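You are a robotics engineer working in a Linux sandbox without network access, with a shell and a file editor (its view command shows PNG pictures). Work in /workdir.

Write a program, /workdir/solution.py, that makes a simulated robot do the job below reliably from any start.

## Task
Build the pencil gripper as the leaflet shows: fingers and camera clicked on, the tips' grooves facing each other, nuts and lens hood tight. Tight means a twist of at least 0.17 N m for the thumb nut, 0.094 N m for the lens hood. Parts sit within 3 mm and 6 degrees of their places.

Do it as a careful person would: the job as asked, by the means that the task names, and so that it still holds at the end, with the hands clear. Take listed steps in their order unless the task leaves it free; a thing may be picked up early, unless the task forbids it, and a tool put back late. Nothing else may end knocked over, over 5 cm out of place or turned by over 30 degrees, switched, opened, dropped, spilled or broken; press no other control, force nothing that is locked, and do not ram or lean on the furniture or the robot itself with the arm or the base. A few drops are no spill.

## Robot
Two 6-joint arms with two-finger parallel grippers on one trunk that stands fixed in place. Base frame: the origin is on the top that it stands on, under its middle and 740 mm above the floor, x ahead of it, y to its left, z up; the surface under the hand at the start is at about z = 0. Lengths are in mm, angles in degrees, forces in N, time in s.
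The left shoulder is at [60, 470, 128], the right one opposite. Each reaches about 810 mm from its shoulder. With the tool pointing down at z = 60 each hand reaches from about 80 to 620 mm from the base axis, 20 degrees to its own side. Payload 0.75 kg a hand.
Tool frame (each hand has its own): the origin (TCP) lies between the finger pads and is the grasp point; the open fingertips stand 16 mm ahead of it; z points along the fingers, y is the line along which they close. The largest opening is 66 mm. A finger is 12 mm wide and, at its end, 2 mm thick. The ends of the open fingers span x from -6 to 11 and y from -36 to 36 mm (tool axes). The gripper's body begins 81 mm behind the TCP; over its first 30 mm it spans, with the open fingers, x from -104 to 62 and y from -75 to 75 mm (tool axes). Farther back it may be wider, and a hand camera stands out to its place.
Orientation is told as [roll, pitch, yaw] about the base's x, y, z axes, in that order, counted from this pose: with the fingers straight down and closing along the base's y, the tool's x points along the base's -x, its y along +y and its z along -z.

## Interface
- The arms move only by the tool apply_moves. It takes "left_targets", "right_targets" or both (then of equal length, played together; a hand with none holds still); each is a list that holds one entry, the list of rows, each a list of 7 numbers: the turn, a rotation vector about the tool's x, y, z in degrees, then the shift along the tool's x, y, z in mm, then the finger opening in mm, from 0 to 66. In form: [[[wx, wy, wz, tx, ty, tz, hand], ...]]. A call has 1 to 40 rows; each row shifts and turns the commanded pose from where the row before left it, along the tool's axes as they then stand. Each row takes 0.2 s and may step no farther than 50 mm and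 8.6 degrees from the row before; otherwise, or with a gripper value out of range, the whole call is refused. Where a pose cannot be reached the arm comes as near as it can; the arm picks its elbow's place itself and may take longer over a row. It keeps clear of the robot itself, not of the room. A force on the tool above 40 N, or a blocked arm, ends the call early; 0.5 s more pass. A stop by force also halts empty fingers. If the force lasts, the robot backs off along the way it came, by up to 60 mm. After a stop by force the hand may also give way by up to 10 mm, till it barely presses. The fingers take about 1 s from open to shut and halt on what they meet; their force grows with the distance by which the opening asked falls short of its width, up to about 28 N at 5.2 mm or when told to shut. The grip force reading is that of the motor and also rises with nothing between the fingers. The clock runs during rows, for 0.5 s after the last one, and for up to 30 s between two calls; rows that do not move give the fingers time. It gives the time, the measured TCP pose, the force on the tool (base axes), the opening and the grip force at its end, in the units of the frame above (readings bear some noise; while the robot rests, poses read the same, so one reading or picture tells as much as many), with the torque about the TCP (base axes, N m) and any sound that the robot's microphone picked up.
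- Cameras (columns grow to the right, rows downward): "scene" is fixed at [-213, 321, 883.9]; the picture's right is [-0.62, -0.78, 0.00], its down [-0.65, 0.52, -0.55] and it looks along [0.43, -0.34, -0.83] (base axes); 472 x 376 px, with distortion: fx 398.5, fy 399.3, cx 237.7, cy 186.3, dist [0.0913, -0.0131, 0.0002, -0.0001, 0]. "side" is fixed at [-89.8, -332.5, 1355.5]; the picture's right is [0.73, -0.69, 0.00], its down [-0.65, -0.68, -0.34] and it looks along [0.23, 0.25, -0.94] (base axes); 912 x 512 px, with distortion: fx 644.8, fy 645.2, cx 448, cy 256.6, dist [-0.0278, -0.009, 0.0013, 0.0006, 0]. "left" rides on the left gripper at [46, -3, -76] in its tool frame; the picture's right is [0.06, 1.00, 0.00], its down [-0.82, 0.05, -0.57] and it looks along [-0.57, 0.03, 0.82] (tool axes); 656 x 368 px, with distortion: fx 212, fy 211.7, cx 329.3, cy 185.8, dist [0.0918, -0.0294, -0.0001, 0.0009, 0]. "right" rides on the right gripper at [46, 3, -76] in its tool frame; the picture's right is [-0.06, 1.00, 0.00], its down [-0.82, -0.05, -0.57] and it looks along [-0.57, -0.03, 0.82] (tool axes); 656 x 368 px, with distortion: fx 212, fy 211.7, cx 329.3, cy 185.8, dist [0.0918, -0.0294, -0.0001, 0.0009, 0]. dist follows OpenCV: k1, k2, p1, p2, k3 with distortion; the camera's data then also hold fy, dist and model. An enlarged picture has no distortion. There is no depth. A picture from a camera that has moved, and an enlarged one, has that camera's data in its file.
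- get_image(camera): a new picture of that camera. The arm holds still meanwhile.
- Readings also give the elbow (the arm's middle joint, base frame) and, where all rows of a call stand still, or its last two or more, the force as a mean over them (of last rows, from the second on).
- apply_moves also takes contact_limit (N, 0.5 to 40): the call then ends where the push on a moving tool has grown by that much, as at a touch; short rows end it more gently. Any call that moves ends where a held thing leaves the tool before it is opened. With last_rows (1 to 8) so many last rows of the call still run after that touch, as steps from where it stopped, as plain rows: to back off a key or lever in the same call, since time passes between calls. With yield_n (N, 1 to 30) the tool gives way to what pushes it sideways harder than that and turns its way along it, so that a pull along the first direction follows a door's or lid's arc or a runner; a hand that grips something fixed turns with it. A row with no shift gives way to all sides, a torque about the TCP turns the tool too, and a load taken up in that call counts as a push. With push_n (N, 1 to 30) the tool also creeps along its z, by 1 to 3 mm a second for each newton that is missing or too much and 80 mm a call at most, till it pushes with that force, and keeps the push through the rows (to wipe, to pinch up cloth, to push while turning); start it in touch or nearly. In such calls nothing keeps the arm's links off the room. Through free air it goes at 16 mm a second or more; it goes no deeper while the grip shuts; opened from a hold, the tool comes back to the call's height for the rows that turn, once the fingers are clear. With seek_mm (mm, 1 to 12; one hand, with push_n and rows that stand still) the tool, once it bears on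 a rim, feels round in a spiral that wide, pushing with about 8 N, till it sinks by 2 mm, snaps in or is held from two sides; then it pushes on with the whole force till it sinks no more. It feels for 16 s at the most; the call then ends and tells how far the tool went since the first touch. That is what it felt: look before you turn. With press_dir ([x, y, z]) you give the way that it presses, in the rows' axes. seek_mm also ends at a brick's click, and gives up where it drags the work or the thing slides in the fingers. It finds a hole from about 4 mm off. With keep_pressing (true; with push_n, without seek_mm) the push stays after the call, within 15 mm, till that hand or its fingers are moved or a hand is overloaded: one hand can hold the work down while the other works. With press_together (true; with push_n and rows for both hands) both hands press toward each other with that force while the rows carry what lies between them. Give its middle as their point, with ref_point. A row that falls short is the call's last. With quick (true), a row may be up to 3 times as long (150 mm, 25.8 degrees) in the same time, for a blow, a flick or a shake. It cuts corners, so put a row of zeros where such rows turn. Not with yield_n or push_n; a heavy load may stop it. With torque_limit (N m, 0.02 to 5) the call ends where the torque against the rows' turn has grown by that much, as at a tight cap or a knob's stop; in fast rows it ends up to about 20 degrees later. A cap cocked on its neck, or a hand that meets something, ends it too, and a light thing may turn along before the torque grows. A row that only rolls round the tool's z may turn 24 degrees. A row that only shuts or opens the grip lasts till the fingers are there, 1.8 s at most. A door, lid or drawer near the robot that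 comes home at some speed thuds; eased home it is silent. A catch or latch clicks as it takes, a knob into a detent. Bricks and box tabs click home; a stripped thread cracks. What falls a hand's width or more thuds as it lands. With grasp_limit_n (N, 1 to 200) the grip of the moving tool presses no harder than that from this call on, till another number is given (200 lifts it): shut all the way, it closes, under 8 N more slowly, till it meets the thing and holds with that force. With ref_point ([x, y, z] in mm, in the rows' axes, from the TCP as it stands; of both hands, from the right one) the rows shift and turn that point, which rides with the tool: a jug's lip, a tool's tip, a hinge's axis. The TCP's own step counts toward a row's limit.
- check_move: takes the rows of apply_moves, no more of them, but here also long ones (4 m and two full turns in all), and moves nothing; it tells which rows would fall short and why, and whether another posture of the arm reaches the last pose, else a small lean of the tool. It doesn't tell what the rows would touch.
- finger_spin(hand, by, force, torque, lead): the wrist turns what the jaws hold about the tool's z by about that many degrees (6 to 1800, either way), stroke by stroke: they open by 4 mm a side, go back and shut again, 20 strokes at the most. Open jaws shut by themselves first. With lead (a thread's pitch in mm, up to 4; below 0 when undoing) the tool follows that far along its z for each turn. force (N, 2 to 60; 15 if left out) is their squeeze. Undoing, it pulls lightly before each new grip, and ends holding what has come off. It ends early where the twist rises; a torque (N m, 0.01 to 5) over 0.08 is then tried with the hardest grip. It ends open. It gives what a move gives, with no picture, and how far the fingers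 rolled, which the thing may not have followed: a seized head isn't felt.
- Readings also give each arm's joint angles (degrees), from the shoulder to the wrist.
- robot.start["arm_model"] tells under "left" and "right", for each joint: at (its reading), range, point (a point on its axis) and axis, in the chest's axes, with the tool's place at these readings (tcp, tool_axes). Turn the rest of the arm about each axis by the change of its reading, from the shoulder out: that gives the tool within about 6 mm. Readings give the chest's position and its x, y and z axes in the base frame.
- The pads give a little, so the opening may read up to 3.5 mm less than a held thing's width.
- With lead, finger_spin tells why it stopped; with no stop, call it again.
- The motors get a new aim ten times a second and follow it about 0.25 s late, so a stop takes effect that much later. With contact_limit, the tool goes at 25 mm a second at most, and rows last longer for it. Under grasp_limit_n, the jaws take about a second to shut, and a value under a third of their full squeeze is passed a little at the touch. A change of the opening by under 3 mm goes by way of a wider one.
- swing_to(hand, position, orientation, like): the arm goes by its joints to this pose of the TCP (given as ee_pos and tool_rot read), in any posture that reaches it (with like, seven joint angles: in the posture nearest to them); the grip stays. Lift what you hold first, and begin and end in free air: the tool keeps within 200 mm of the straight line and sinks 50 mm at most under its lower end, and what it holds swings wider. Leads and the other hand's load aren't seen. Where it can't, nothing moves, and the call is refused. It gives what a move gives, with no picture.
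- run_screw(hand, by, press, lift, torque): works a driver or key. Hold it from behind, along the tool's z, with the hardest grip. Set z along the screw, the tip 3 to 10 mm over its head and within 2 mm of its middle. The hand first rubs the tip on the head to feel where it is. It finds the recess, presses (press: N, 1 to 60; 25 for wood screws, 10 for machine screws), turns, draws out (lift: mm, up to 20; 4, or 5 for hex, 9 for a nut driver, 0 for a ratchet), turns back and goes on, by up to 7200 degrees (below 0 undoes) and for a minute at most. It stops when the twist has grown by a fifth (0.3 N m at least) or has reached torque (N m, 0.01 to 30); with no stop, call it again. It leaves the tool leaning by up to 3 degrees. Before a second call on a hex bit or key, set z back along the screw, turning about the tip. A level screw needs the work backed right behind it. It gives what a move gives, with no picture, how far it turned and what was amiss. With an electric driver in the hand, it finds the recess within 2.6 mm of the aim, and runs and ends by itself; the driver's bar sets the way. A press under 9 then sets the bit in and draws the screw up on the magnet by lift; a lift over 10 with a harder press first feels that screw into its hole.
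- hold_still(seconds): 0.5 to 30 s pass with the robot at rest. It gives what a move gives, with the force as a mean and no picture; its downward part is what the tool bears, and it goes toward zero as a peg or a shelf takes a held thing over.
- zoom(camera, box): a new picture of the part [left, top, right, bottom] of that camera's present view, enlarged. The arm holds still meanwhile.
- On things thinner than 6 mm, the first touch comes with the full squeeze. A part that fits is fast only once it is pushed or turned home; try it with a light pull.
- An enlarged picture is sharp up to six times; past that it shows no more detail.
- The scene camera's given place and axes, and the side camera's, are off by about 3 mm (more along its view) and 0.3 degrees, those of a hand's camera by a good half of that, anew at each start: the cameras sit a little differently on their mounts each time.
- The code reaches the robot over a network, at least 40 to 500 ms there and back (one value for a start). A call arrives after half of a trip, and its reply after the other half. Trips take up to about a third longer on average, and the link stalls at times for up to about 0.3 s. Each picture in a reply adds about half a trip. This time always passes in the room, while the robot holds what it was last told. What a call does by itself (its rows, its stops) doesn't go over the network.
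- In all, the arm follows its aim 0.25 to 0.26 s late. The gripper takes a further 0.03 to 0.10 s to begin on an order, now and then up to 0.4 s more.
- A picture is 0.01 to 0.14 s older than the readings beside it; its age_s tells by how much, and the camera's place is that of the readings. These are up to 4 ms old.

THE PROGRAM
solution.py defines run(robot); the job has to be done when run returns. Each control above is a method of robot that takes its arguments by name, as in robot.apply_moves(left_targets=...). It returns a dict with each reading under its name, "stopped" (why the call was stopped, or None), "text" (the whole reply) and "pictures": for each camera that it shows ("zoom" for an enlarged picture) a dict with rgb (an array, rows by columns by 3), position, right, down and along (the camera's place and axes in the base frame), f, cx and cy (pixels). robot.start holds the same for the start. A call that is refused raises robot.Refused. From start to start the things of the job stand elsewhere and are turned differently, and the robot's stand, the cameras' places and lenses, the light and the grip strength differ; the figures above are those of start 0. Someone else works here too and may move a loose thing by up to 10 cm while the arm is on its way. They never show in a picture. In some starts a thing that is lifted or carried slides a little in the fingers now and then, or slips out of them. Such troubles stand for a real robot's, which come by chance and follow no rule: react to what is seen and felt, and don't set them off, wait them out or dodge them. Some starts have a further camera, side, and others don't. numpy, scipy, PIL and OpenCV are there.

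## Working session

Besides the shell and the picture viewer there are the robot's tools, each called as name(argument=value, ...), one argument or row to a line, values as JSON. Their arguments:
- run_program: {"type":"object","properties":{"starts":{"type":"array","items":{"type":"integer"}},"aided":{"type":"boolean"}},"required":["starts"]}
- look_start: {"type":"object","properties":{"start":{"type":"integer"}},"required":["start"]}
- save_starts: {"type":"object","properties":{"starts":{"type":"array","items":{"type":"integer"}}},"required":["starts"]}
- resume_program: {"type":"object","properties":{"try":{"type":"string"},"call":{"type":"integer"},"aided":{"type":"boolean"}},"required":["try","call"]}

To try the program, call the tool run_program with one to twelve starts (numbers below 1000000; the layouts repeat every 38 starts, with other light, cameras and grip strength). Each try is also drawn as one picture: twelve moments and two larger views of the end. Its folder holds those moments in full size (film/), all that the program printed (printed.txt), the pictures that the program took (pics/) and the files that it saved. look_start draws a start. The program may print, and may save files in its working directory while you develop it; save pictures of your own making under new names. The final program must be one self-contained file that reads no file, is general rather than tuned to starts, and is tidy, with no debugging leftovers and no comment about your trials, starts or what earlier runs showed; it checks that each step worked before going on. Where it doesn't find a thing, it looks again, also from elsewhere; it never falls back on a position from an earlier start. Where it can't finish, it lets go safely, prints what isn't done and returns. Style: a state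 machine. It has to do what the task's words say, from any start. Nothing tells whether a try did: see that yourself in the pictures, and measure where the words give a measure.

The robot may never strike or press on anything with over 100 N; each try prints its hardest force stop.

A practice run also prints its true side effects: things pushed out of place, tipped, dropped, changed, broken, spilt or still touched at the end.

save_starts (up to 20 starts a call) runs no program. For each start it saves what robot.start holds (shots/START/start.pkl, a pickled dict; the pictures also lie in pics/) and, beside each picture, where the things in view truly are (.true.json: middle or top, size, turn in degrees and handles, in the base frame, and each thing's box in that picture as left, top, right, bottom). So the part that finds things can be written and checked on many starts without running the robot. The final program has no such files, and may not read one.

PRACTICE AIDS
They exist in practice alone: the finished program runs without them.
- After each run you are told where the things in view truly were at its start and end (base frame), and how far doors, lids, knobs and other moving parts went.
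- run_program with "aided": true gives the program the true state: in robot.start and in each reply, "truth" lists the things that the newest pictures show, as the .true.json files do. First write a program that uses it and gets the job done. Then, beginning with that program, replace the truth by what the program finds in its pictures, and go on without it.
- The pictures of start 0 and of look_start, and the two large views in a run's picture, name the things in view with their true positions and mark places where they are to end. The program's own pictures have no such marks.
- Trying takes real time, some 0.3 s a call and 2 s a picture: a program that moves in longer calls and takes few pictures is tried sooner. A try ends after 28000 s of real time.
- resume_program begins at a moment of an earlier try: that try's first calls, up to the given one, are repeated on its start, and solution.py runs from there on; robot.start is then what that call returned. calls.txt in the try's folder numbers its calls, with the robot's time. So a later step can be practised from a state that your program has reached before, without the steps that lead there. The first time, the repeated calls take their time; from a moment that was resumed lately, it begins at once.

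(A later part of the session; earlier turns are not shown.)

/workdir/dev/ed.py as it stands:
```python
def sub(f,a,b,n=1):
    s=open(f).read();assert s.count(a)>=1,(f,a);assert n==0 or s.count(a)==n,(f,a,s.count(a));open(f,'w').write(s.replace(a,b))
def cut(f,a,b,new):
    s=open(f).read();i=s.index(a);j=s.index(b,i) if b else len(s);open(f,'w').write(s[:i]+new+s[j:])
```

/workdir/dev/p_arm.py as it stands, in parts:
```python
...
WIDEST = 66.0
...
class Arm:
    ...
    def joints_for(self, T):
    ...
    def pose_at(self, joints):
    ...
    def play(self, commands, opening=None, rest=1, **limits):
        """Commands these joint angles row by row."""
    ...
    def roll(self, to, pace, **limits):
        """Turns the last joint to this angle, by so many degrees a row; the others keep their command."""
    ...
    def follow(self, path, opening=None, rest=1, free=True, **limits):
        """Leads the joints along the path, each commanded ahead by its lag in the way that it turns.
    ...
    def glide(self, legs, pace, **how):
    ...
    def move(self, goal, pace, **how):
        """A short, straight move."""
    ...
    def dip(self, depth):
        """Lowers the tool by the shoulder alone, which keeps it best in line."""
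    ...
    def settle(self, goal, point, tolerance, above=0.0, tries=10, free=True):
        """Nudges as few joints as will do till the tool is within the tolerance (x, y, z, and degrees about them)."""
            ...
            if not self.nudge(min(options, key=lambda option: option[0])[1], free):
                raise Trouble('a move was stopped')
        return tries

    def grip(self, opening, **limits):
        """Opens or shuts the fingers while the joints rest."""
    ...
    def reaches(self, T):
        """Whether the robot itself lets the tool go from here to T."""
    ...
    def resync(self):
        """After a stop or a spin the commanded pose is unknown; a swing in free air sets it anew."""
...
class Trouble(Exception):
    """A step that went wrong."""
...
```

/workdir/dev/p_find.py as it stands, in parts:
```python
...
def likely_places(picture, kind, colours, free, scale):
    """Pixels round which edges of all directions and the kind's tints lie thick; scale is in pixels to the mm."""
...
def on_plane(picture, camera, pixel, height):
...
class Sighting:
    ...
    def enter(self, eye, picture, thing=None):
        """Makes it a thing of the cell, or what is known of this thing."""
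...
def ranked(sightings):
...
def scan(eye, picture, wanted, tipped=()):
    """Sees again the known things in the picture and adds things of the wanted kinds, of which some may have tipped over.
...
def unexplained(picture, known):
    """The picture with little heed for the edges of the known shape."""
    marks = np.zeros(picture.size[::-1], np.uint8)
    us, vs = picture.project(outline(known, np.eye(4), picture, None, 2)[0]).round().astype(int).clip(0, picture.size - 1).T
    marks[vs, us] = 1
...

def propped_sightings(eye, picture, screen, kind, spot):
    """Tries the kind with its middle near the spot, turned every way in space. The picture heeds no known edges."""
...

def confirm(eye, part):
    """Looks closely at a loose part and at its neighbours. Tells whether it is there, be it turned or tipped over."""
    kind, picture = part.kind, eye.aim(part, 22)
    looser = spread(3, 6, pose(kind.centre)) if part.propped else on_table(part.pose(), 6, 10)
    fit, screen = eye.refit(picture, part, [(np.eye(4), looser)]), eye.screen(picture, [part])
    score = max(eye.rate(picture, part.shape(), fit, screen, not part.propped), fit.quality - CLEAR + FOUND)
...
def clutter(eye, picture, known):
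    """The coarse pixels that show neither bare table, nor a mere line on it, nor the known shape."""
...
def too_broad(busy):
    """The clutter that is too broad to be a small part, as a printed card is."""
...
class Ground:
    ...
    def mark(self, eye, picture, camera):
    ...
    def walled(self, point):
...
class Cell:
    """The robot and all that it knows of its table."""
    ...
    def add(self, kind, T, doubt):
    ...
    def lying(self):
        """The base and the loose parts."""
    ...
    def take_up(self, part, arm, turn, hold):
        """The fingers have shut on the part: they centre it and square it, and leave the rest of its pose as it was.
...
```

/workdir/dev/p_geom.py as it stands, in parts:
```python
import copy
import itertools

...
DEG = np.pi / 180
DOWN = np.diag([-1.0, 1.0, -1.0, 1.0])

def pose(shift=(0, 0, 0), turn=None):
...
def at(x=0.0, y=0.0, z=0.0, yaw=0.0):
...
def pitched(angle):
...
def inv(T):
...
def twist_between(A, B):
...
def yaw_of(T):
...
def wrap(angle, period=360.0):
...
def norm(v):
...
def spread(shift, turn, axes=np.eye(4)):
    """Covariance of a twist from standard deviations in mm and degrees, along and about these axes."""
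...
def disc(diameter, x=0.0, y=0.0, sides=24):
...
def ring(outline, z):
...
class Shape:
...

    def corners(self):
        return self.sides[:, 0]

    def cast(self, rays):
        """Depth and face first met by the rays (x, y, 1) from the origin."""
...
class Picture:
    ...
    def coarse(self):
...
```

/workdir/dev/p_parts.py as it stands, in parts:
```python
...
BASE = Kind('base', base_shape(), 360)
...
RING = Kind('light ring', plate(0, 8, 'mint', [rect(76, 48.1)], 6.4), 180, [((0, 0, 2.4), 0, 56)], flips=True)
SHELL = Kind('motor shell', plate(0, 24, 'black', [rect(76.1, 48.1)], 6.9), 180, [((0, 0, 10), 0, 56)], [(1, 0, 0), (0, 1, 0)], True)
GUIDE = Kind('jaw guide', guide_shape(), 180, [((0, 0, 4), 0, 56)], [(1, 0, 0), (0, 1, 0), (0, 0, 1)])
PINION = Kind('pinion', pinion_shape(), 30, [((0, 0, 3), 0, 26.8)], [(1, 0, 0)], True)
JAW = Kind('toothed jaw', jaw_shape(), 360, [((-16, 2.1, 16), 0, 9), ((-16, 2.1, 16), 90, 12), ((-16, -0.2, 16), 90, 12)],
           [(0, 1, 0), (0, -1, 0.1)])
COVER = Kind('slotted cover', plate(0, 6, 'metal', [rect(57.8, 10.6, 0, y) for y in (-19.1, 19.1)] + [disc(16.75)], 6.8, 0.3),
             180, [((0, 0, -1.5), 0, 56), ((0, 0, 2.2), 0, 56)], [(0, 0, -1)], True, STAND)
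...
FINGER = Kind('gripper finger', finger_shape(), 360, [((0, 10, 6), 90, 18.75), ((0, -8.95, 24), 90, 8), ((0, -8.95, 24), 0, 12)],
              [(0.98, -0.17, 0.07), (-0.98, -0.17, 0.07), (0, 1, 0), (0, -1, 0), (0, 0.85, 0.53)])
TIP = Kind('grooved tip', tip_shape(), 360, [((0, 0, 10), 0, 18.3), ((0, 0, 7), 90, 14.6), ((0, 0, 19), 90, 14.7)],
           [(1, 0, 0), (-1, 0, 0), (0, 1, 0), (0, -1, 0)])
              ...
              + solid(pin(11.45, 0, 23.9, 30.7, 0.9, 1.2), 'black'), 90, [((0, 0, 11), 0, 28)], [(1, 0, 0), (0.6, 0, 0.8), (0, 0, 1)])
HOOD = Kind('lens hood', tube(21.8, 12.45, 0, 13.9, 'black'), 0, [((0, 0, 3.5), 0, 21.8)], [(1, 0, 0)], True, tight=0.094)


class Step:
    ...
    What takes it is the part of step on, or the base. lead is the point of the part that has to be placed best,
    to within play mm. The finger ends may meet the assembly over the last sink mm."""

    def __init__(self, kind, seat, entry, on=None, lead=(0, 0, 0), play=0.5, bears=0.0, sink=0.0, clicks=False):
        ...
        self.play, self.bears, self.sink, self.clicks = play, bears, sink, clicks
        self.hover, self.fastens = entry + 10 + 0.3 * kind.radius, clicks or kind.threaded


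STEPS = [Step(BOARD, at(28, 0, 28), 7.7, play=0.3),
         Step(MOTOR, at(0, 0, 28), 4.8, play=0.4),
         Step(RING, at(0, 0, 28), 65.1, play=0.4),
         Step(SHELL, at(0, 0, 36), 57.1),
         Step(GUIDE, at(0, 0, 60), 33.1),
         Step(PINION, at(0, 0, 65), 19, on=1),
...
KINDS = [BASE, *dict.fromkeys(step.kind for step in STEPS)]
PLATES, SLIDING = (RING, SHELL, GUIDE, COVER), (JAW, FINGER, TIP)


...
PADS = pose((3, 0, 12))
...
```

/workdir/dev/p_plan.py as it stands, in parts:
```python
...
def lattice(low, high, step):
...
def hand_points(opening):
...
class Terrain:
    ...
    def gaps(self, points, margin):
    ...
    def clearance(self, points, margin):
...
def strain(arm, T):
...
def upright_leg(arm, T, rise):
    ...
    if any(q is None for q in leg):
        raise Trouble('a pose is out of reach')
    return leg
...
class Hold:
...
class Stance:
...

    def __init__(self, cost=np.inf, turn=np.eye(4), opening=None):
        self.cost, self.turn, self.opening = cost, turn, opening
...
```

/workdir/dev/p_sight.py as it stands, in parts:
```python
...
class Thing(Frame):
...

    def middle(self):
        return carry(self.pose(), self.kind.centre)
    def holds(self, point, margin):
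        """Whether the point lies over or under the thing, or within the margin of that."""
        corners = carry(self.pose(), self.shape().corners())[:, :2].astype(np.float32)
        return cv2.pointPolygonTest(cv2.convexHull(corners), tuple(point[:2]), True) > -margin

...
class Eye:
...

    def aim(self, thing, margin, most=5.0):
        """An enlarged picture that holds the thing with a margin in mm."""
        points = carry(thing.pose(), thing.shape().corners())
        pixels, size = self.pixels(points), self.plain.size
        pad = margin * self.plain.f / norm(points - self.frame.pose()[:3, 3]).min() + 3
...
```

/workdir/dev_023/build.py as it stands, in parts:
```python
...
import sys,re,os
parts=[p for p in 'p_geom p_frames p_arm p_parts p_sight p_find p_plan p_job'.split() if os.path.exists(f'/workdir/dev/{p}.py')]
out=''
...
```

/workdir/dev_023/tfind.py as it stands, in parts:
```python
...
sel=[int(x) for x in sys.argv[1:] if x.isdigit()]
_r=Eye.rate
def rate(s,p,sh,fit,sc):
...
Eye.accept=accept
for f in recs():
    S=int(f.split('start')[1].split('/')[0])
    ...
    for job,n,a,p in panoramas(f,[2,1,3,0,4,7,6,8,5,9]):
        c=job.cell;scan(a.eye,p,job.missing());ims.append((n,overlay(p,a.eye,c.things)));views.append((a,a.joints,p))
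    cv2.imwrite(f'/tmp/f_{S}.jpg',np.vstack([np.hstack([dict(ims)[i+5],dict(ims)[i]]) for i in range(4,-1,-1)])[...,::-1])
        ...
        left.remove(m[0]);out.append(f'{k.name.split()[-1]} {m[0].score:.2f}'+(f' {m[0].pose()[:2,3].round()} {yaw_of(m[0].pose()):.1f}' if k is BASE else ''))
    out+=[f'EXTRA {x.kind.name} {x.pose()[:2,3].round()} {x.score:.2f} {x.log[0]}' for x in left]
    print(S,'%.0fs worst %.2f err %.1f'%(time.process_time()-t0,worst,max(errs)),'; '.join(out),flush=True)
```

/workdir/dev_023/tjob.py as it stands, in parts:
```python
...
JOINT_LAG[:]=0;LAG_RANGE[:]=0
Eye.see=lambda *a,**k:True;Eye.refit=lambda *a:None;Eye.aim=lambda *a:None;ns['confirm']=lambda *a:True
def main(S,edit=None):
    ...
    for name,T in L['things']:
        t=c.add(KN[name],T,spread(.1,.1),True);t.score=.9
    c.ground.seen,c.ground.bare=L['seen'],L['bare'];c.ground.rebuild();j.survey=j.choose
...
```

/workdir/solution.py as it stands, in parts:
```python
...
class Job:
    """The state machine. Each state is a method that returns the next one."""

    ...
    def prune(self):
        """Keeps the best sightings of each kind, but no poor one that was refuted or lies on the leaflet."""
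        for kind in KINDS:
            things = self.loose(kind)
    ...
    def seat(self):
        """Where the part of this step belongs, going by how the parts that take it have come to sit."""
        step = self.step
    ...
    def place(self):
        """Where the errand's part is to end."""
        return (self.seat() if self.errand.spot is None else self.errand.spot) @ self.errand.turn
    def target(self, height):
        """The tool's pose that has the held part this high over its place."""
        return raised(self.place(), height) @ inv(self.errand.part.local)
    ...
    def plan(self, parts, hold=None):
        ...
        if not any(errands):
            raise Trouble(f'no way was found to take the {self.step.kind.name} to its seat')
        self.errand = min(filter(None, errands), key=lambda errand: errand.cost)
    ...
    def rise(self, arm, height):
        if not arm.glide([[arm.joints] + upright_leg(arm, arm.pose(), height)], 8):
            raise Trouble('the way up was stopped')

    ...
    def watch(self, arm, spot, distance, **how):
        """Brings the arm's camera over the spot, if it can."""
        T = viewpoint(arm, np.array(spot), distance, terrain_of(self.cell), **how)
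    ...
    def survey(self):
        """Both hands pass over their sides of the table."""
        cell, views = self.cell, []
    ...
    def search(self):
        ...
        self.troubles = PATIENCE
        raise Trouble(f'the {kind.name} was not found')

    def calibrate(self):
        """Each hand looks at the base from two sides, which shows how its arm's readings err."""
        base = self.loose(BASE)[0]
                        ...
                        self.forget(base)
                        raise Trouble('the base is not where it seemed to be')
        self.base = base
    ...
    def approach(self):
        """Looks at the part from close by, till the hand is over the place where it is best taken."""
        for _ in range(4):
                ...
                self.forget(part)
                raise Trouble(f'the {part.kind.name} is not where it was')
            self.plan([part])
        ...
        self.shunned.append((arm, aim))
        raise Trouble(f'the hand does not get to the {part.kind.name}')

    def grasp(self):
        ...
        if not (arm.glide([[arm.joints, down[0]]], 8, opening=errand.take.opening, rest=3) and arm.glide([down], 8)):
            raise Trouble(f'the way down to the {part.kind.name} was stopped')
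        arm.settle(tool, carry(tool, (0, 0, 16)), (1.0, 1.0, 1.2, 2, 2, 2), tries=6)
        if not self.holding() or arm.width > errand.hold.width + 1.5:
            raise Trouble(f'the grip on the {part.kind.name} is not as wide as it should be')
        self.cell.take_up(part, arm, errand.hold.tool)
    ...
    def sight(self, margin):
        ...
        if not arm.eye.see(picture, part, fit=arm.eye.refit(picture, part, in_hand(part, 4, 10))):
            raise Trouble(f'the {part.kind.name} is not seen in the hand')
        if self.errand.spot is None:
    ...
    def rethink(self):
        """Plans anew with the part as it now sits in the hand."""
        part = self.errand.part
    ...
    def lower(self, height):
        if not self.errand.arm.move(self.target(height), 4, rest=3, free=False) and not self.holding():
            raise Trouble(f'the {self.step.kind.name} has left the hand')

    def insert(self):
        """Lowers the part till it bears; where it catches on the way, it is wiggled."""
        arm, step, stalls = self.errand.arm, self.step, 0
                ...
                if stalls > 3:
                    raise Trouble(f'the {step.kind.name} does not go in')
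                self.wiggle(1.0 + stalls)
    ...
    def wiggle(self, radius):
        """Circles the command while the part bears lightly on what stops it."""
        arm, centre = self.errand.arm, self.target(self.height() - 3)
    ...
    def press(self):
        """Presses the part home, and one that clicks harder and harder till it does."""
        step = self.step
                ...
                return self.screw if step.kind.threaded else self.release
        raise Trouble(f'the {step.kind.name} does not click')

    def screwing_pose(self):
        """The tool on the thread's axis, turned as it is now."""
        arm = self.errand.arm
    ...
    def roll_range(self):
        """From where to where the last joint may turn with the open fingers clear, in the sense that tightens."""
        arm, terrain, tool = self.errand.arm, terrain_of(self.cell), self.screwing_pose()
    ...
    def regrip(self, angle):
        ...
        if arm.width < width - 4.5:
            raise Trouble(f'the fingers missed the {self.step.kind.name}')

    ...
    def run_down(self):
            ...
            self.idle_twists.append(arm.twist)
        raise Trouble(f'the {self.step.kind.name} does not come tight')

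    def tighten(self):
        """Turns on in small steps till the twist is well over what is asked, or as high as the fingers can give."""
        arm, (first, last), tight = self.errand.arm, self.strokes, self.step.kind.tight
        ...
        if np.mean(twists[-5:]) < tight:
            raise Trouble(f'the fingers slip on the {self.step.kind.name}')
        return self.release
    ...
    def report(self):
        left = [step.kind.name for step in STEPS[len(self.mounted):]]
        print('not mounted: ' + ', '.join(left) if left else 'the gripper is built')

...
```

```bash
cd /workdir/dev; cat > p_job.py <<'E'
from p_plan import *

# ---------------------------------------------------------------- the job

PATIENCE = 12
ROWS, COLUMNS = (300, 420, 180, 540, 60), (-400, -230, -60, 60, 230, 400)
PITCH_RADIUS = 12.0
SEATED = spread([0.7, 0.7, 1.5], [1.0, 1.0, 1.5])
ASTRAY = [(SAME, spread([3, 3, 6], [5, 5, 10])), (SAME, spread([5, 5, 15], [12, 12, 10]))]


class Job:
    """The state machine. Each state is a method that returns the next one."""

    def __init__(self, robot):
        self.cell = Cell(robot)
        self.base, self.mounted, self.errand = None, {}, None
        self.begin_step()

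    def run(self):
        state = self.survey
        while state is not None:
            try:
                state = state()
            except (Trouble, self.cell.link.robot.Refused) as trouble:
                state = self.recover(trouble)

    # ---- what is known

    def begin_step(self):
        self.troubles, self.failures, self.shunned, self.refuted = 0, 0, [], []
        self.last_seen, self.clicks = np.array([ROWS[0], 0.0]), self.cell.link.clicks
        self.fastened = self.on_thread = self.suspect = False

    def remaining(self):
        return [step for step in STEPS if step not in self.mounted]

    @property
    def step(self):
        return self.remaining()[0]

    def needed(self, kind):
        return 1 if kind is BASE else sum(step.kind is kind for step in self.remaining())

    def loose(self, kind):
        return [thing for thing in self.cell.lying() if thing.kind is kind]

    def lacking(self, kind):
        return len(self.loose(kind)) < self.needed(kind)

    def unsure(self):
        return [kind for kind in KINDS if sum(thing.score > SURE for thing in self.loose(kind)) < self.needed(kind)]

    def forget(self, part):
        self.last_seen = part.middle()[:2]
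        self.refuted.append((part.kind, self.last_seen))
        self.cell.things.remove(part)
        part.held = False

    def was_refuted(self, kind, place):
        return any(other is kind and norm(old - place[:2]) < 15 for other, old in self.refuted)

    def prune(self):
        """Keeps the best sightings of each kind, but no poor one that was refuted or lies on the leaflet.
        What lies far from the base is likely to belong to other work."""
        def credit(thing):
            distance = min((norm(thing.middle() - base.middle()) for base in self.loose(BASE)), default=0)
            return thing.score - max(0, distance - 460) / 300

        for kind in KINDS:
            things = sorted(self.loose(kind), key=credit, reverse=True)
            kept = [thing for thing in things if credit(thing) > SURE or credit(thing) > FOUND and (thing.propped or not (
                self.cell.ground.walled(thing.middle()) or self.was_refuted(kind, thing.middle())))]
            self.cell.things = [thing for thing in self.cell.things if thing not in things or thing in kept[:self.needed(kind)]]

    def seat(self):
        """Where the part of this step belongs, going by how the parts that take it have come to sit."""
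        step = self.step
        seat = step.seat
        if step.on is not None:
            mouth = at(*step.lead[:2], step.entry)
            found = self.mounted[STEPS[step.on]].local @ inv(STEPS[step.on].seat) @ seat @ mouth
            seat = at(*found[:2, 3], seat[2, 3] + step.entry, yaw_of(seat if step.kind is PINION else found)) @ inv(mouth)
        if step.kind is JAW:
            pinion = next(part for part in self.mounted.values() if part.kind is PINION).local
            seat = seat @ at(x=(inv(seat) @ pinion)[0, 3] - PITCH_RADIUS * wrap(yaw_of(pinion), 30) * DEG)
        return self.base.pose() @ seat

    def place(self):
        """Where the errand's part is to end."""
        return (self.seat() if self.errand.spot is None else self.errand.spot) @ self.errand.put.turn

    def target(self, height):
        """The tool's pose that has the held part this high over its place."""
        return raised(self.place(), height) @ inv(self.errand.part.local)

    def height(self):
        lead = self.step.lead
        return carry(self.errand.part.pose(), lead)[2] - carry(self.place(), lead)[2]

    def plan(self, parts, hold=None):
        errands = [Planner(self.cell, self.step, self.seat(), self.shunned, part, hold).errand(10 * self.suspect) for part in parts]
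        errands = sorted(filter(None, errands), key=lambda errand: errand.cost - 20 * errand.part.propped)
        if errands:
            self.errand = errands[0]
        return bool(errands)

    # ---- getting about

    def travel(self, arm, T, opening=None):
        """Takes the hand through free air to the pose, or as near as the arm's length allows. What it holds is carried low."""
        if arm.unsure:
            arm.resync()
        goal = joints_near(arm, T)
        if goal is None:
            raise Trouble('a pose is out of reach')
        points, gap, slope = [hand_points(arm.width), hand_points(arm.width if opening is None else opening)], 18, 0.2
        for load in (thing for thing in self.cell.things if thing.held and thing.parent is arm.tool):
            points.append(carry(load.local, lattice(load.kind.low, load.kind.high, 8)))
            gap, slope = 14 + 0.12 * load.kind.radius, 0.8
        legs = route(arm, goal, terrain_of(self.cell), np.concatenate(points), gap, slope)
        if not (arm.glide(legs, 28, opening=opening, rest=2) if legs else arm.play([], opening, rest=3)):
            raise Trouble('a move was stopped')

    def rise(self, arm, height):
        if not arm.glide([[arm.joints] + upright_leg(arm, arm.pose(), height)], 8):
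            raise Trouble('the way up was stopped')

    def park(self, *arms):
        for arm in arms:
            home = at(380, -440 * arm.sign, 285) @ DOWN
            if norm(arm.pose()[:3, 3] - home[:3, 3]) > 30:
                self.travel(arm, home)

    def clear_for(self, arm):
        self.park(*(other for other in self.cell.arms if other is not arm))

    def watch(self, arm, spot, distance, **how):
        """Brings the arm's camera over the spot, if it can."""
        T = viewpoint(arm, np.array(spot), distance, terrain_of(self.cell), **how)
        if T is not None:
            self.clear_for(arm)
            self.travel(arm, T, WIDEST)
        return T is not None

    def nearest_arm(self, spot):
        return self.cell.arms[int(spot[1] < 0)]

    # ---- finding the parts

    def survey(self):
        """Both hands pass over their sides of the table."""
        cell, views = self.cell, []
        for arm in cell.arms:
            arm.eye.see_fingers()
            self.travel(arm, raised(arm.pose(), max(0, 285 - arm.pose()[2, 3])))
        for arm in cell.arms:
            for x in ROWS:
                if self.watch(arm, (x, -230 * arm.sign, 0), 380, lowest=275):
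                    views.append((arm, arm.joints, arm.eye.panorama()))
                    scan(arm.eye, views[-1][2], self.unsure())
        self.prune()
        for arm, joints, picture in views:
            cell.ground.mark(arm.eye, picture, arm.pose_at(joints) @ arm.camera.local @ picture.turn)
        self.prune()
        return self.choose

    def search(self):
        """Looks for what is needed next, however it lies: where it was last seen, on the base, and then all over the table."""
        kind, (x, y) = self.step.kind if self.base else BASE, self.last_seen
        spots = [(x, y), *(base.middle()[:2] for base in self.loose(BASE)), (x - 110, y), (x + 110, y)]
        spots += sorted(itertools.product((0, *ROWS, 620), COLUMNS), key=lambda spot: norm((spot - self.last_seen) * (1, 0.4)))
        for x, y in spots:
            arm = self.nearest_arm((x, y))
            if self.watch(arm, (x, -arm.sign * np.clip(abs(y), 60, 400), 0), 380, lowest=275):
                picture = arm.eye.panorama()
                scan(arm.eye, picture, [each for each in self.unsure() if each is kind or self.lacking(each)], [kind])
                self.prune()
                self.cell.ground.mark(arm.eye, picture, arm.eye.place(picture))
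                if self.base and self.lacking(kind):
                    self.find_propped(arm, picture)
                if not self.lacking(kind):
                    return self.choose
        self.troubles = PATIENCE
        raise Trouble(f'the {kind.name} was not found')

    def find_propped(self, arm, picture):
        """Tries what the picture shows besides the known things as the part, lying any way on them. The best is looked at closely."""
        eye, kind, terrain = arm.eye, self.step.kind, terrain_of(self.cell, known_only=True)
        for guess in propped_guesses(eye, picture, kind, terrain):
            middle = carry(guess.T, kind.centre)
            if norm(middle - self.base.middle()) < 500 and not self.was_refuted(kind, middle) and self.watch(arm, middle, 210):
                close = eye.aim(carry(guess.T, kind.shape.corners()), 20 + 0.3 * kind.radius)
                known = eye.screen(close)
                for each in ranked(propped_sightings(eye, unexplained(close, known), known, kind, middle)):
                    if terrain.bears(kind, each.T, 8):
                        each.enter(eye, close)
                        return
                self.refuted.append((kind, middle[:2]))

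    def calibrate(self):
        """Each hand looks at the base from two sides, which shows how its arm's readings err."""
        base = self.loose(BASE)[0]
        guesses = [(at(yaw=180), on_table(base.pose(), 5, 3))]
        for arm in self.cell.arms[::-1]:
            for yaw, distance in ((0, 240), (90 * arm.sign, 200)):
                if self.watch(arm, carry(base.pose(), (0, 0, 40)), distance, yaw=yaw):
                    picture = arm.eye.aim(base.corners(), 20)
                    if not arm.eye.see(picture, base, fit=arm.eye.refit(picture, base, guesses)):
                        self.forget(base)
                        raise Trouble('the base is not where it seemed to be')
        self.base = base
        return self.choose

    # ---- taking a part

    def choose(self):
        self.errand = None
        if not self.remaining() or self.troubles > PATIENCE:
            return self.finish
        if self.base is None:
            return self.search if self.lacking(BASE) else self.calibrate
        if self.lacking(self.step.kind):
            return self.search
        if self.suspect:
            return self.inspect
        if self.plan(self.loose(self.step.kind)):
            return self.approach
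        for part in self.loose(self.step.kind):
            self.forget(part)
        self.troubles += 2
        raise Trouble(f'no way was found to take the {self.step.kind.name} to its seat')

    def approach(self):
        """Looks at the part from close by, till the hand is over the place where it is best taken."""
        for _ in range(4):
            arm, part, aim = self.errand.arm, self.errand.part, self.errand.grasp_pose()
            self.clear_for(arm)
            self.travel(arm, raised(aim, 45), WIDEST)
            if not confirm(arm.eye, part):
                self.forget(part)
                raise Trouble(f'the {part.kind.name} is not where it was')
            if not self.plan([part]):
                break
            if self.errand.arm is arm and nearness(aim, self.errand.grasp_pose()) > 0.4:
                if arm.reaches(self.errand.grasp_pose()):
                    return self.grasp
                break
        self.shunned.append((arm, aim))
        raise Trouble(f'the hand does not get to the {part.kind.name}')

    def grasp(self):
        errand = self.errand
        arm, part, tool = errand.arm, errand.part, errand.grasp_pose()
        down = upright_leg(arm, raised(tool, -5), 45)[::-1]
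        if not (arm.glide([[arm.joints, down[0]]], 8, opening=errand.take.opening, rest=3) and arm.glide([down], 8)):
            raise Trouble(f'the way down to the {part.kind.name} was stopped')
        arm.settle(tool, carry(tool, (0, 0, 16)), (1.0, 1.0, 1.2, 2, 2, 2), tries=6)
        arm.grip(0)
        if not -4.5 < arm.width - errand.hold.width < 1.5:
            self.shunned.append((arm, tool))
            raise Trouble(f'the grip on the {part.kind.name} is not as wide as it should be')
        self.cell.take_up(part, arm, errand.take.turn, errand.hold.tool)
        if part.propped and self.has_entered():
            return self.insert
        self.rise(arm, 22)
        return self.review

    def has_entered(self):
        """Whether the held part is already on its way into its seat, and at the first try; if so the errand ends there."""
        step, errand = self.step, self.errand
        turn = min(step.kind.turns, key=lambda turn: norm(twist_between(self.seat() @ turn, errand.part.pose())[3:]))
        off = twist_between(self.seat() @ turn, errand.part.pose())
        if step.kind.threaded or self.failures or norm(off[:2]) > 4 or off[2] > step.entry - 3 or norm(off[3:]) > 15 * DEG:
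            return False
        errand.spot, errand.put = None, Stance(0, turn, errand.take.opening)
        return True

    def holding(self):
        self.errand.arm.grip(0)
        return self.errand.arm.width > 1.5

    def sight(self, margin):
        """Looks at the held part, which may have slid or swung between the pads."""
        eye, part = self.errand.arm.eye, self.errand.part
        picture = eye.aim(part.corners(), margin)
        part.loosen(in_hand(part, 0.15, 0.4))
        swings = [(about(inv(part.local) @ PADS, pitched(angle)), in_hand(part, 8, 25)) for angle in (0, 60, -60, 120, -120, 180)]
        if not eye.see(picture, part, fit=eye.refit(picture, part, [(SAME, in_hand(part, 4, 10))], swings)):
            raise Trouble(f'the {part.kind.name} is not seen in the hand')
        return picture

    def sight_seat(self, margin):
        """Looks at the held part and at what takes it, which may be free to slide or turn."""
        eye, picture = self.errand.arm.eye, self.sight(margin)
        steps = [step for step in STEPS if step in self.mounted and step.kind in PLATES][-1:]
        steps += [step for index, step in enumerate(STEPS) if index == self.step.on or self.step.kind is JAW and step.kind is PINION]
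        eye.see(picture, self.base, 0.5)
        for step in dict.fromkeys(steps):
            part = self.mounted[step]
            part.loosen(0.1 * step.free)
            eye.see(picture, part, 0.5, eye.refit(picture, part, [], [(SAME, 3 * step.free + SEATED)]))

    def has_slid(self):
        slid = twist_between(self.errand.hold.tool, inv(self.errand.part.local))
        return norm(slid[:3]) > 3 or norm(slid[3:]) > 4 * DEG

    def review(self):
        self.sight(15)
        return self.rethink if self.has_slid() else self.carry

    def rethink(self):
        """Plans anew with the part as it now sits in the hand."""
        part = self.errand.part
        return self.carry if self.plan([part], Hold(inv(part.local), self.errand.hold.width, 0)) else self.lay_aside

    def carry(self):
        if self.errand.spot is None:
            self.travel(self.errand.arm, self.target(self.step.hover))
            self.sight_seat(45)
        else:
            self.travel(self.errand.arm, self.target(20))
            self.sight(15)
        return self.rethink if self.has_slid() else self.align if self.errand.spot is None else self.set_down

    def set_down(self):
        errand = self.errand
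        arm, part = errand.arm, errand.part
        if not (arm.move(self.target(3), 6) and arm.move(self.target(-2), 3, rest=3, free=False)):
            raise Trouble('the way down to the table was stopped')
        shift = part.middle() - carry(self.place(), part.kind.centre)
        arm.grip(errand.put.opening)
        part.put_down(None, at(*shift[:2]) @ self.place(), on_table(self.place(), 1.5, 3))
        self.rise(arm, 45)
        return self.choose

    def lay_aside(self):
        """Lowers a part whose pose in the hand is unknown or of no use onto a free place, and lets it lie as it will."""
        arm, part = self.errand.arm, self.errand.part
        for place in free_places(terrain_of(self.cell), part.kind.radius + 25):
            low = at(*place, 19, -60 * -arm.sign) @ DOWN
            if strain(arm, low) < 1:
                self.travel(arm, raised(low, 2 * part.kind.radius + 10))
                arm.move(low, 4, free=False, contact_limit=9)
                break
        arm.grip(arm.width + 16)
        self.forget(part)
        self.refuted = []
        self.rise(arm, 45)
        return self.choose

    # ---- mounting it

    def align(self):
        arm, step = self.errand.arm, self.step
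        tolerance = (step.play, step.play, 2.5, 1.0, 1.0, 0.45 if step.kind.radius > 30 else 1.0)
        if not arm.move(self.target(step.entry + 6), 5):
            raise Trouble('a move was stopped')
        for attempt in range(4):
            goal = self.target(step.entry - 0.5)
            if not arm.settle(goal, carry(goal @ self.errand.part.local, step.lead), tolerance, 5.5) and attempt:
                break
            self.sight_seat(12)
        arm.dip(self.height() - step.entry + 3)
        if self.height() > step.entry - 1:
            arm.dip(3)
        return self.insert

    def lower(self, height):
        if not self.errand.arm.move(self.target(height), 4, rest=3, free=False) and not self.holding():
            raise Trouble(f'the {self.step.kind.name} has left the hand')

    def insert(self):
        """Lowers the part till it bears; where it catches on the way, it is wiggled."""
        step, stalls = self.step, 0
        while self.height() > step.bears + (2.5 if stalls else 1.2):
            before = self.height()
            self.lower(max(before - 8, step.bears - 4 - 2 * stalls))
            if before - self.height() < 0.4:
                stalls += 1
                if stalls > 3:
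                    raise Trouble(f'the {step.kind.name} does not go in')
                self.wiggle(1.0 + stalls)
        return self.press

    def wiggle(self, radius):
        """Circles the command while the part bears lightly on what stops it."""
        arm, centre = self.errand.arm, self.target(self.height() - 3)
        angles = np.linspace(0, 4 * np.pi, 17)
        path = [arm.joints_for(pose(radius * np.sin(t / 4) * np.array([np.cos(t), np.sin(t), 0])) @ centre) for t in angles]
        arm.follow([q for q in path if q is not None] or [arm.joints], rest=3, free=False)

    def press(self):
        """Presses the part home, and one that clicks harder and harder till it does."""
        step = self.step
        for depth in (5, 8, 11, 14, 17):
            self.lower(self.height() - depth)
            self.fastened = step.clicks and self.cell.link.clicks > self.clicks
            if self.fastened or not step.clicks:
                return self.start_thread if step.kind.threaded else self.centre if step.kind in SLIDING else self.release
        raise Trouble(f'the {step.kind.name} does not click')

    def centre(self):
        """Pressing may have moved the jaws along their guide; the held part leads them back to the middle."""
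        arm, part = self.errand.arm, self.errand.part
        start = (inv(self.base.pose()) @ part.pose())[0, 3]
        goal = about(self.base.pose(), at(x=self.step.seat[0, 3] - start)) @ arm.pose()
        arm.settle(goal, part.middle(), (0.9, 0.9, 2, 2, 2, 2), tries=5, free=False)
        moved = ((inv(self.base.pose()) @ part.pose())[0, 3] - start) * self.step.seat[0, 0]
        for step, other in self.mounted.items():
            other.local = other.local @ (at(x=moved) if step.kind in SLIDING else at(yaw=-moved / PITCH_RADIUS / DEG * (step.kind is PINION)))
        return self.release

    def screwing_pose(self):
        """The tool on the thread's axis, turned as it is now."""
        arm = self.errand.arm
        return at(*self.seat()[:3, 3], yaw_of(arm.pose() @ DOWN)) @ at(z=self.step.kind.grips[0][0][2] + 17) @ DOWN

    def roll_range(self):
        """From where to where the last joint may turn with the open fingers clear, in the sense that tightens."""
        arm, terrain, tool = self.errand.arm, terrain_of(self.cell), self.screwing_pose()
        here, points = arm.joints[5], hand_points(self.errand.hold.width + 8)
        for margin in (4, 1):
            ends = []
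            for way in (-arm.sign, arm.sign):
                angle = here
                while abs(angle + 5 * way) < 160 and terrain.clearance(carry(tool @ at(yaw=arm.sign * (angle + 5 * way - here)), points), margin) > -1:
                    angle += 5 * way
                ends.append(angle)
            if abs(ends[1] - ends[0]) >= 45:
                break
        return ends

    def regrip(self, angle):
        """Opens, turns back to this angle, makes up for any drift of the hand, and shuts again."""
        arm, width = self.errand.arm, self.errand.hold.width
        arm.play([], width + 8, rest=3)
        arm.roll(angle, 22)
        goal = self.screwing_pose()
        if arm.settle(goal, carry(goal, (0, 0, 12)), (1.1, 1.1, 2.0, 2, 2, 10), tries=5):
            arm.grip(width + 8)
        arm.play([], 0, rest=3)
        if arm.width < width - 4.5:
            raise Trouble(f'the fingers missed the {self.step.kind.name}')

    def start_thread(self):
        arm = self.errand.arm
        self.strokes, self.idle_twists, self.turned = self.roll_range(), [], 0.0
        arm.grip(0)
        arm.roll(self.strokes[1], 10, torque_limit=0.08)
        if not self.holding():
            raise Trouble(f'the {self.step.kind.name} has left the hand')
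        arm.grip(self.errand.hold.width + 8)
        self.leave_in_seat()
        self.on_thread = True
        return self.run_down

    def run_down(self):
        """Turns the part stroke by stroke till the twist rises."""
        arm, (first, last) = self.errand.arm, self.strokes
        while self.turned < 12 * 360:
            self.regrip(first)
            self.turned += max(abs(last - first), 20)
            if not arm.roll(last, 10, torque_limit=0.08):
                return self.tighten
            self.idle_twists.append(arm.twist)
        self.on_thread = False
        raise Trouble(f'the {self.step.kind.name} does not come tight')

    def tighten(self):
        """Turns on in small steps till the twist is well over what is asked, or as high as the fingers can give."""
        arm, (first, last), tight = self.errand.arm, self.strokes, self.step.kind.tight
        friction, stroke = np.clip(np.median(self.idle_twists or [0.05]), 0, 0.15), min(75, abs(last - first))
        for _ in range(4):
            self.regrip(first)
            twists = [0.0, 0.0]
            for angle in np.linspace(first, first + arm.sign * stroke, int(stroke / 3) + 2)[1:]:
                arm.roll(angle, 4)
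                twists.append(arm.twist - friction)
                self.fastened = np.mean(twists[-3:]) > 1.2 * tight + 0.035
                if self.fastened:
                    return self.release
            if np.mean(twists[-5:]) < 0.4 * tight:
                return self.run_down
        self.fastened = np.mean(twists[-5:]) > tight
        if not self.fastened:
            raise Trouble(f'the fingers slip on the {self.step.kind.name}')
        return self.release

    def leave_in_seat(self):
        self.errand.part.put_down(self.base, inv(self.base.pose()) @ self.seat(), SEATED + self.step.free)

    def release(self):
        self.errand.arm.grip(self.errand.put.opening)
        self.leave_in_seat()
        self.rise(self.errand.arm, 45)
        return self.verify

    # ---- checking it

    def examine(self, arm, step, part, yaws):
        """Looks at a part on the base, from here (None) or with the hand turned so, till it shows in its seat.
        Tells whether it does; None if it doesn't show at all."""
        expected, astray = part.local, None
        for yaw in yaws:
            if yaw is None or self.watch(arm, part.middle(), 190, yaw=yaw):
                picture = arm.eye.aim(part.corners(), 20)
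                arm.eye.see(picture, self.base, 0.5)
                fit = arm.eye.refit(picture, part, [], ASTRAY)
                if arm.eye.see(picture, part, CLEAR, fit) and part.local[2, 3] > step.seat[2, 3] - 4:
                    if (abs(twist_between(step.seat, part.local)) < step.slack * (1 + 0.05 * self.troubles)).all():
                        return True
                    astray = part.local
                part.put(self.base, expected, SEATED + step.free)
        if astray is not None:
            part.put(self.base, astray, spread(2, 3))
        return None if astray is None else False

    def unseat(self, part, shown):
        """Makes a loose part of one that is not fast in its seat."""
        if shown is None:
            self.forget(part)
        else:
            part.put_down(None, part.pose(), spread(2, 3), propped=True)
            part.score = SURE

    def verify(self):
        arm, part, step = self.errand.arm, self.errand.part, self.step
        self.travel(arm, arm.pose(), WIDEST)
        seated = self.examine(arm, step, part, (None, 0, 70 * arm.sign))
        if self.fastened or seated and not step.fastens:
            self.mounted[step] = part
            self.begin_step()
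            return self.choose
        if self.on_thread and seated is not None:
            return self.return_to_thread
        self.on_thread = False
        self.unseat(part, seated)
        self.errand = None
        raise Trouble(f'the {step.kind.name} is not fast in its seat')

    def inspect(self):
        """After a part would not go in, looks whether what lies open to view of the loosely mounted parts still sits right."""
        self.suspect, terrain = False, terrain_of(self.cell)
        for step, part in list(self.mounted.items())[::-1]:
            if not step.fastens and (terrain.gaps(part.corners(), 1) > -1.5).mean() > 0.25:
                arm = self.nearest_arm(part.middle())
                if self.examine(arm, step, part, (0, 70 * arm.sign)) is False:
                    del self.mounted[step]
                    self.unseat(part, False)
                    break
        return self.choose

    # ---- trouble and the end

    def recover(self, trouble):
        print(trouble)
        self.troubles += 1
        if self.troubles > PATIENCE + 4:
            return self.let_go
        return self.choose if self.errand is None else self.back_off

    def back_off(self):
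        """Lifts the hand clear. With the part still in it, it tries again, or by way of the table; else the part is looked for."""
        errand = self.errand
        arm, part = errand.arm, errand.part
        if part.held and not self.fastened and self.holding():
            self.failures += 1
            self.rise(arm, np.clip(self.step.hover - self.height(), 10, 90) if self.near_base(part) else 15)
            if self.troubles > PATIENCE or self.failures % 4 == 0:
                return self.lay_aside
            if self.failures % 4 == 3:
                self.suspect = True
                self.shunned.append((arm, self.target(0)))
                return self.rethink
            return self.review
        if part.held and self.near_base(part):
            self.leave_in_seat()
        elif part.held:
            self.forget(part)
        arm.grip(max(arm.width, errand.hold.width + 5))
        self.rise(arm, 45)
        return self.verify if part.parent is self.base and part in self.cell.things and self.troubles <= PATIENCE else self.choose

    def near_base(self, part):
        return norm((part.middle() - self.base.middle())[:2]) < 100

    def return_to_thread(self):
        """Brings the open hand down round the part on its thread again."""
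        arm = self.errand.arm
        tool = self.seat() @ self.errand.put.turn @ self.errand.hold.tool
        self.travel(arm, raised(tool, 45), self.errand.hold.width + 8)
        arm.move(self.screwing_pose(), 5)
        return self.run_down

    def finish(self):
        self.park(*self.cell.arms)
        return self.report

    def let_go(self):
        """The last resort: opens the hands and draws them up, as far as the robot will."""
        for arm in self.cell.arms:
            with contextlib.suppress(Trouble, self.cell.link.robot.Refused):
                arm.grip(arm.width + 12)
                self.rise(arm, 60)
        return self.report

    def report(self):
        left = [step.kind.name for step in self.remaining()]
        print('not mounted: ' + ', '.join(left) if left else 'the gripper is built')


def run(robot):
    Job(robot).run()
E
cat > /tmp/e.py <<'E'
import sys;sys.path.insert(0,'/workdir/dev')
from ed import *
sub('p_geom.py','import copy\n','import contextlib\nimport copy\n')
sub('p_geom.py',"DOWN = np.diag([-1.0, 1.0, -1.0, 1.0])","SAME, DOWN = np.eye(4), np.diag([-1.0, 1.0, -1.0, 1.0])")
sub('p_sight.py','''    def aim(self, thing, margin, most=5.0):
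        """An enlarged picture that holds the thing with a margin in mm."""
        points = carry(thing.pose(), thing.shape().corners())
''','''    def aim(self, points, margin, most=5.0):
        """An enlarged picture that holds the points with a margin in mm."""
''')
sub('p_sight.py','''    def middle(self):''','''    def corners(self):
        return carry(self.pose(), self.shape().corners())

    def middle(self):''')
sub('p_sight.py','''        corners = carry(self.pose(), self.shape().corners())[:, :2].astype(np.float32)
        return cv2.pointPolygonTest(cv2.convexHull(corners), tuple(point[:2]), True) > -margin''','''        return cv2.pointPolygonTest(cv2.convexHull(self.corners()[:, :2].astype(np.float32)), tuple(point[:2]), True) > -margin''')
sub('p_find.py','eye.aim(part, 22)','eye.aim(part.corners(), 22)')
sub('p_find.py','def confirm(','''def propped_guesses(eye, picture, kind, terrain):
    """The few places of a panorama where the kind most likely lies on other things."""
    known, camera, sightings = eye.screen(picture), eye.place(picture), []
    picture = unexplained(picture, known)
    colours = eye.colours(picture, picture.coarse())
    free = cv2.resize(picture.heed ** 2, colours.shape[1::-1], interpolation=cv2.INTER_AREA) * (1 - too_broad(clutter(eye, picture, known)))
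    for pixel in likely_places(picture, kind, colours, free, picture.f / (camera[2, 3] - 40)):
        for height in (15, 65, 110, 150):
            spot = on_plane(picture, camera, pixel, height)
            if terrain.clearance(ring(disc(kind.radius), 0) + spot, 12) < 25 + 0.5 * kind.radius:
                sightings += [each for each in propped_sightings(eye, picture, known, kind, spot) if terrain.bears(kind, each.T, 20)]
    best = []
    for each in sorted(sightings, key=lambda each: -each.score):
        if each.score > 0.3 and all(norm(carry(each.T, kind.centre) - carry(other.T, kind.centre)) > 30 for other in best):
            best.append(each)
    return best[:3]


def confirm(''')
for f in ('p_sight.py','p_find.py','p_plan.py'):
    s=open(f).read();open(f,'w').write(s.replace('turn=np.eye(4)','turn=SAME').replace('(np.eye(4), looser)','(SAME, looser)').replace('known, np.eye(4)','known, SAME'))
sub('p_parts.py','''        self.hover, self.fastens = entry + 10 + 0.3 * kind.radius, clicks or kind.threaded
''','''        self.hover, self.fastens = entry + 10 + 0.3 * kind.radius, clicks or kind.threaded
        slides, turns = kind in SLIDING, kind.period < 90
        self.free = spread((1.5 * slides, 0, 0), (0, 0, 6 * (kind is PINION)))
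        self.slack = np.r_[7 if slides and kind is not TIP else 2.2, 2.2, 2.5, np.array([5.5, 5.5, 180 if turns else 5]) * DEG]
''')
sub('p_parts.py',"PLATES, SLIDING = (RING, SHELL, GUIDE, COVER), (JAW, FINGER, TIP)\n","")
sub('p_parts.py',"True, tight=0.094)\n","True, tight=0.094)\nPLATES, SLIDING = (RING, SHELL, GUIDE, COVER), (JAW, FINGER, TIP)\n")
sub('p_parts.py','''The finger ends may meet the assembly over the last sink mm."""''','''The finger ends may meet the assembly over the last sink mm.
    free is the doubt that a part's way to slide or turn adds, slack how far it may seem to be off its seat."""''')
E
python /tmp/e.py; python -c "import p_job"; python build.py
```

```text
2318 lines
```

```bash
cd /workdir/dev; cat > /tmp/e.py <<'E'
import sys;sys.path.insert(0,'/workdir/dev')
from ed import *
cut('p_job.py','    def lay_aside(','        arm.grip(arm.width + 16)','''    def lay_aside(self):
        """Lowers a part whose pose in the hand is unknown or of no use onto a free place, and lets it lie as it will."""
        arm, part, terrain = self.errand.arm, self.errand.part, terrain_of(self.cell)
        for place in free_places(terrain, part.kind.radius + 25):
            low = at(*place, 19) @ DOWN
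            if strain(arm, low) < 1 and terrain.clearance(carry(low, hand_points(WIDEST)), 12) > 0:
                self.travel(arm, raised(low, 2 * part.kind.radius + 10), room=part.kind.radius)
                arm.move(low, 4, free=False, contact_limit=9)
                break
''')
sub('p_job.py','def travel(self, arm, T, opening=None):','def travel(self, arm, T, opening=None, room=0.0):')
sub('p_job.py','np.concatenate(points), gap, slope)','np.concatenate(points), gap + room, slope)')
sub('p_job.py','arm.grip(max(arm.width, errand.hold.width + 5))','arm.grip(max(arm.opening or arm.width + 6, errand.hold.width + 5))')
# tools
sub('tjob.py',"t=c.add(KN[name],T,spread(.1,.1),True);t.score=.9","t=c.add(KN[name],T,spread(.1,.1));t.score=.9;t.resting=t.kind.rest is not None")
sub('tjob.py',"Eye.refit=lambda *a:None;Eye.aim=lambda *a:None","Eye.refit=lambda *a:None;Eye.aim=lambda *a:None")
cut('tfind.py','_r=Eye.rate','for f in recs','')
sub('tfind.py','job.missing()','job.unsure()')
sub('tfind.py',' {x.log[0]}','')
E
python /tmp/e.py; export OMP_NUM_THREADS=1 OPENBLAS_NUM_THREADS=1; python build.py; (python tfind.py 1 2 3 4 5 &  python tfind.py 6 7 8 9 10; wait) 2>&1 | cut -c1-400; (python tjob.py 1 2 3 4 5 & python tjob.py 6 7 8 9 10; wait) 2>&1 | cut -c1-700
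```

```text
2318 lines
6 36s worst 0.69 err 8.9 base 0.83 [274. -48.] -90.6; finger 0.79; camera 0.92; hood 0.85
1 41s worst 0.51 err 7.4 base 0.80 [323. 104.] -89.5; finger 0.76; camera 0.85; hood 0.95
7 48s worst 0.66 err 3.8 base 0.85 [322.   1.] -89.8; finger 0.70; camera 0.79; hood 0.94
2 55s worst 0.66 err 5.0 base 0.86 [317.   2.] -90.2; finger 0.75; camera 0.79; hood 0.92
8 47s worst 0.73 err 4.4 base 0.89 [321.  -0.] -90.5; finger 0.78; camera 0.83; hood 0.94
3 50s worst 0.67 err 11.7 base 0.83 [316. -48.] -90.0; finger 0.74; camera 0.83; hood 0.88
9 46s worst 0.55 err 12.6 base 0.81 [330.   2.] -89.9; finger 0.73; camera 0.77; hood 0.92
4 42s worst 0.65 err 6.3 base 0.75 [270.  46.] -90.6; finger 0.82; camera 0.76; hood 0.91
10 51s worst 0.68 err 8.9 base 0.88 [317. -53.] -90.7; finger 0.78; camera 0.85; hood 0.95
5 47s worst 0.46 err 8.1 base 0.76 [317. 104.] -89.4; finger 0.74; camera 0.78; hood 0.89
6 26s cpu 625 calls l:board(2,16) r:motor(0,0) l:ring(1,8) l:shell(1,8) l:guide(2,16) r:pinion(2,8) r:jaw(0,0) r:jaw(0,0) l:cover(1,8) r:bearing(0,0) r:nut(0,0) r:nut(0,0) r:finger(1,0) r:finger(2,8) r:tip(0,0) r:tip(4,24) r:post(1,8) r:camera(0,0) r:hood(0,0) | the gripper is built; 
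7 32s cpu 478 calls l:board(1,8) r:motor(0,0) l:ring(1,0) l:shell(1,0) l:guide(1,0) r:pinion(1,0) r:jaw(1,8) r:jaw(2,24) l:cover(1,0) l:bearing(1,0) l:nut(0,0) r:nut(0,0) r:finger(2,0) r:finger(1,8) r:tip(2,16) r:tip(1,0) r:post(3,8) r:camera(2,0) l:hood(3,0) | the gripper is built; 
8 28s cpu 500 calls l:board(1,8) r:motor(2,16) l:ring(1,0) r:shell(1,8) l:guide(2,16) r:pinion(1,0) r:jaw(1,8) r:jaw(0,0) l:cover(1,0) r:bearing(1,0) l:nut(2,0) r:nut(0,0) r:finger(2,8) r:finger(1,0) r:tip(2,16) r:tip(1,8) l:post(3,8) r:camera(2,0) r:hood(2,0) | the gripper is built; 
1 96s cpu 585 calls l:board(0,0) l:motor(2,16) l:ring(1,8) l:shell(0,0) l:guide(1,8) l:pinion(1,0) r:jaw(3,0)>[165.  25.]0 l:jaw(0,0) r:jaw(4,0)>[165.  25.]0 l:jaw(0,0) l:cover(0,0) l:bearing(3,24) l:nut(1,0) r:nut(3,0)>[165.   0.]0 l:nut(0,0) r:finger(4,0)>[165.  26.]0 l:finger(1,0) r:finger(4,0)>[165.  24.]0 l:finger(1,0) l:tip(1,0) r:tip(7,32)>[190.  25.]0 l:tip(0,0) l:post(1,8) l:camera(0,0) l:hood(1,0) | the gripper is built; 
9 29s cpu 549 calls l:board(1,8) r:motor(0,0) l:ring(1,8) l:shell(1,8) l:guide(1,8) l:pinion(1,0) r:jaw(2,8) r:jaw(4,32) l:cover(1,8) r:bearing(1,8) l:nut(1,0) r:nut(0,0) r:finger(3,16) r:finger(1,0) r:tip(2,16) r:tip(2,24) r:post(3,0) r:camera(4,8) r:hood(2,0) | the gripper is built; 
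2 25s cpu 632 calls l:board(1,8) r:motor(2,16) l:ring(1,0) r:shell(1,8) l:guide(2,16) l:pinion(2,8) r:jaw(1,8) r:jaw(0,0) l:cover(1,0) l:bearing(0,0) r:nut(3,0)>[165.   0.]0 l:nut(0,0) r:nut(0,0) r:finger(2,0) r:finger(1,0) r:tip(2,16) r:tip(1,8) r:post(3,8) r:camera(2,0) r:hood(3,0) | the gripper is built; 
10 24s cpu 474 calls l:board(2,24) r:motor(1,8) l:ring(2,16) r:shell(2,16) l:guide(2,16) r:pinion(1,0) r:jaw(0,0) r:jaw(0,0) l:cover(2,16) l:bearing(3,16) r:nut(1,0) r:nut(0,0) r:finger(1,0) r:finger(2,24) r:tip(0,0) r:tip(0,0) r:post(1,8) r:camera(0,0) r:hood(0,0) | the gripper is built; 
3 24s cpu 631 calls l:board(3,24) r:motor(0,0) r:ring(1,0) l:shell(2,16) l:guide(2,16) r:pinion(1,0) r:jaw(0,0) r:jaw(3,16) l:cover(2,16) r:bearing(2,24) r:nut(1,0) r:nut(0,0) r:finger(1,0) r:finger(1,0) r:tip(0,0) r:tip(1,8) r:post(2,8) r:camera(2,8) r:hood(0,0) | the gripper is built; 
4 33s cpu 550 calls l:board(0,0) r:motor(1,8) l:ring(2,16) r:shell(1,8) l:guide(0,0) r:pinion(2,8) r:jaw(2,16) r:jaw(1,0) l:cover(0,0) l:bearing(0,0) l:nut(0,0) l:nut(0,0) l:finger(1,0) r:finger(1,8) l:tip(1,0) r:tip(1,8) r:post(4,0)>[165.   0.]0 l:post(1,8) r:camera(3,8) r:hood(3,0)>[165.   0.]0 l:hood(0,0) | the gripper is built; 
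5 78s cpu 583 calls l:board(0,0) l:motor(2,16) l:ring(1,0) l:shell(0,0) l:guide(2,16) r:pinion(4,24) r:jaw(3,0)>[140.   0.]0 l:jaw(0,0) r:jaw(2,24) l:cover(0,0) l:bearing(0,0) r:nut(3,0)>[165.   0.]0 l:nut(0,0) r:nut(3,0)>[165.   0.]0 l:nut(0,0) l:finger(1,0) r:finger(4,0)>[165.  -0.]0 l:finger(1,0) l:tip(2,8) l:tip(3,0) l:post(4,24) r:camera(3,0)>[165.   0.]0 l:camera(0,0) r:hood(3,0)>[165.   0.]0 l:hood(0,0) | the gripper is built; 
```

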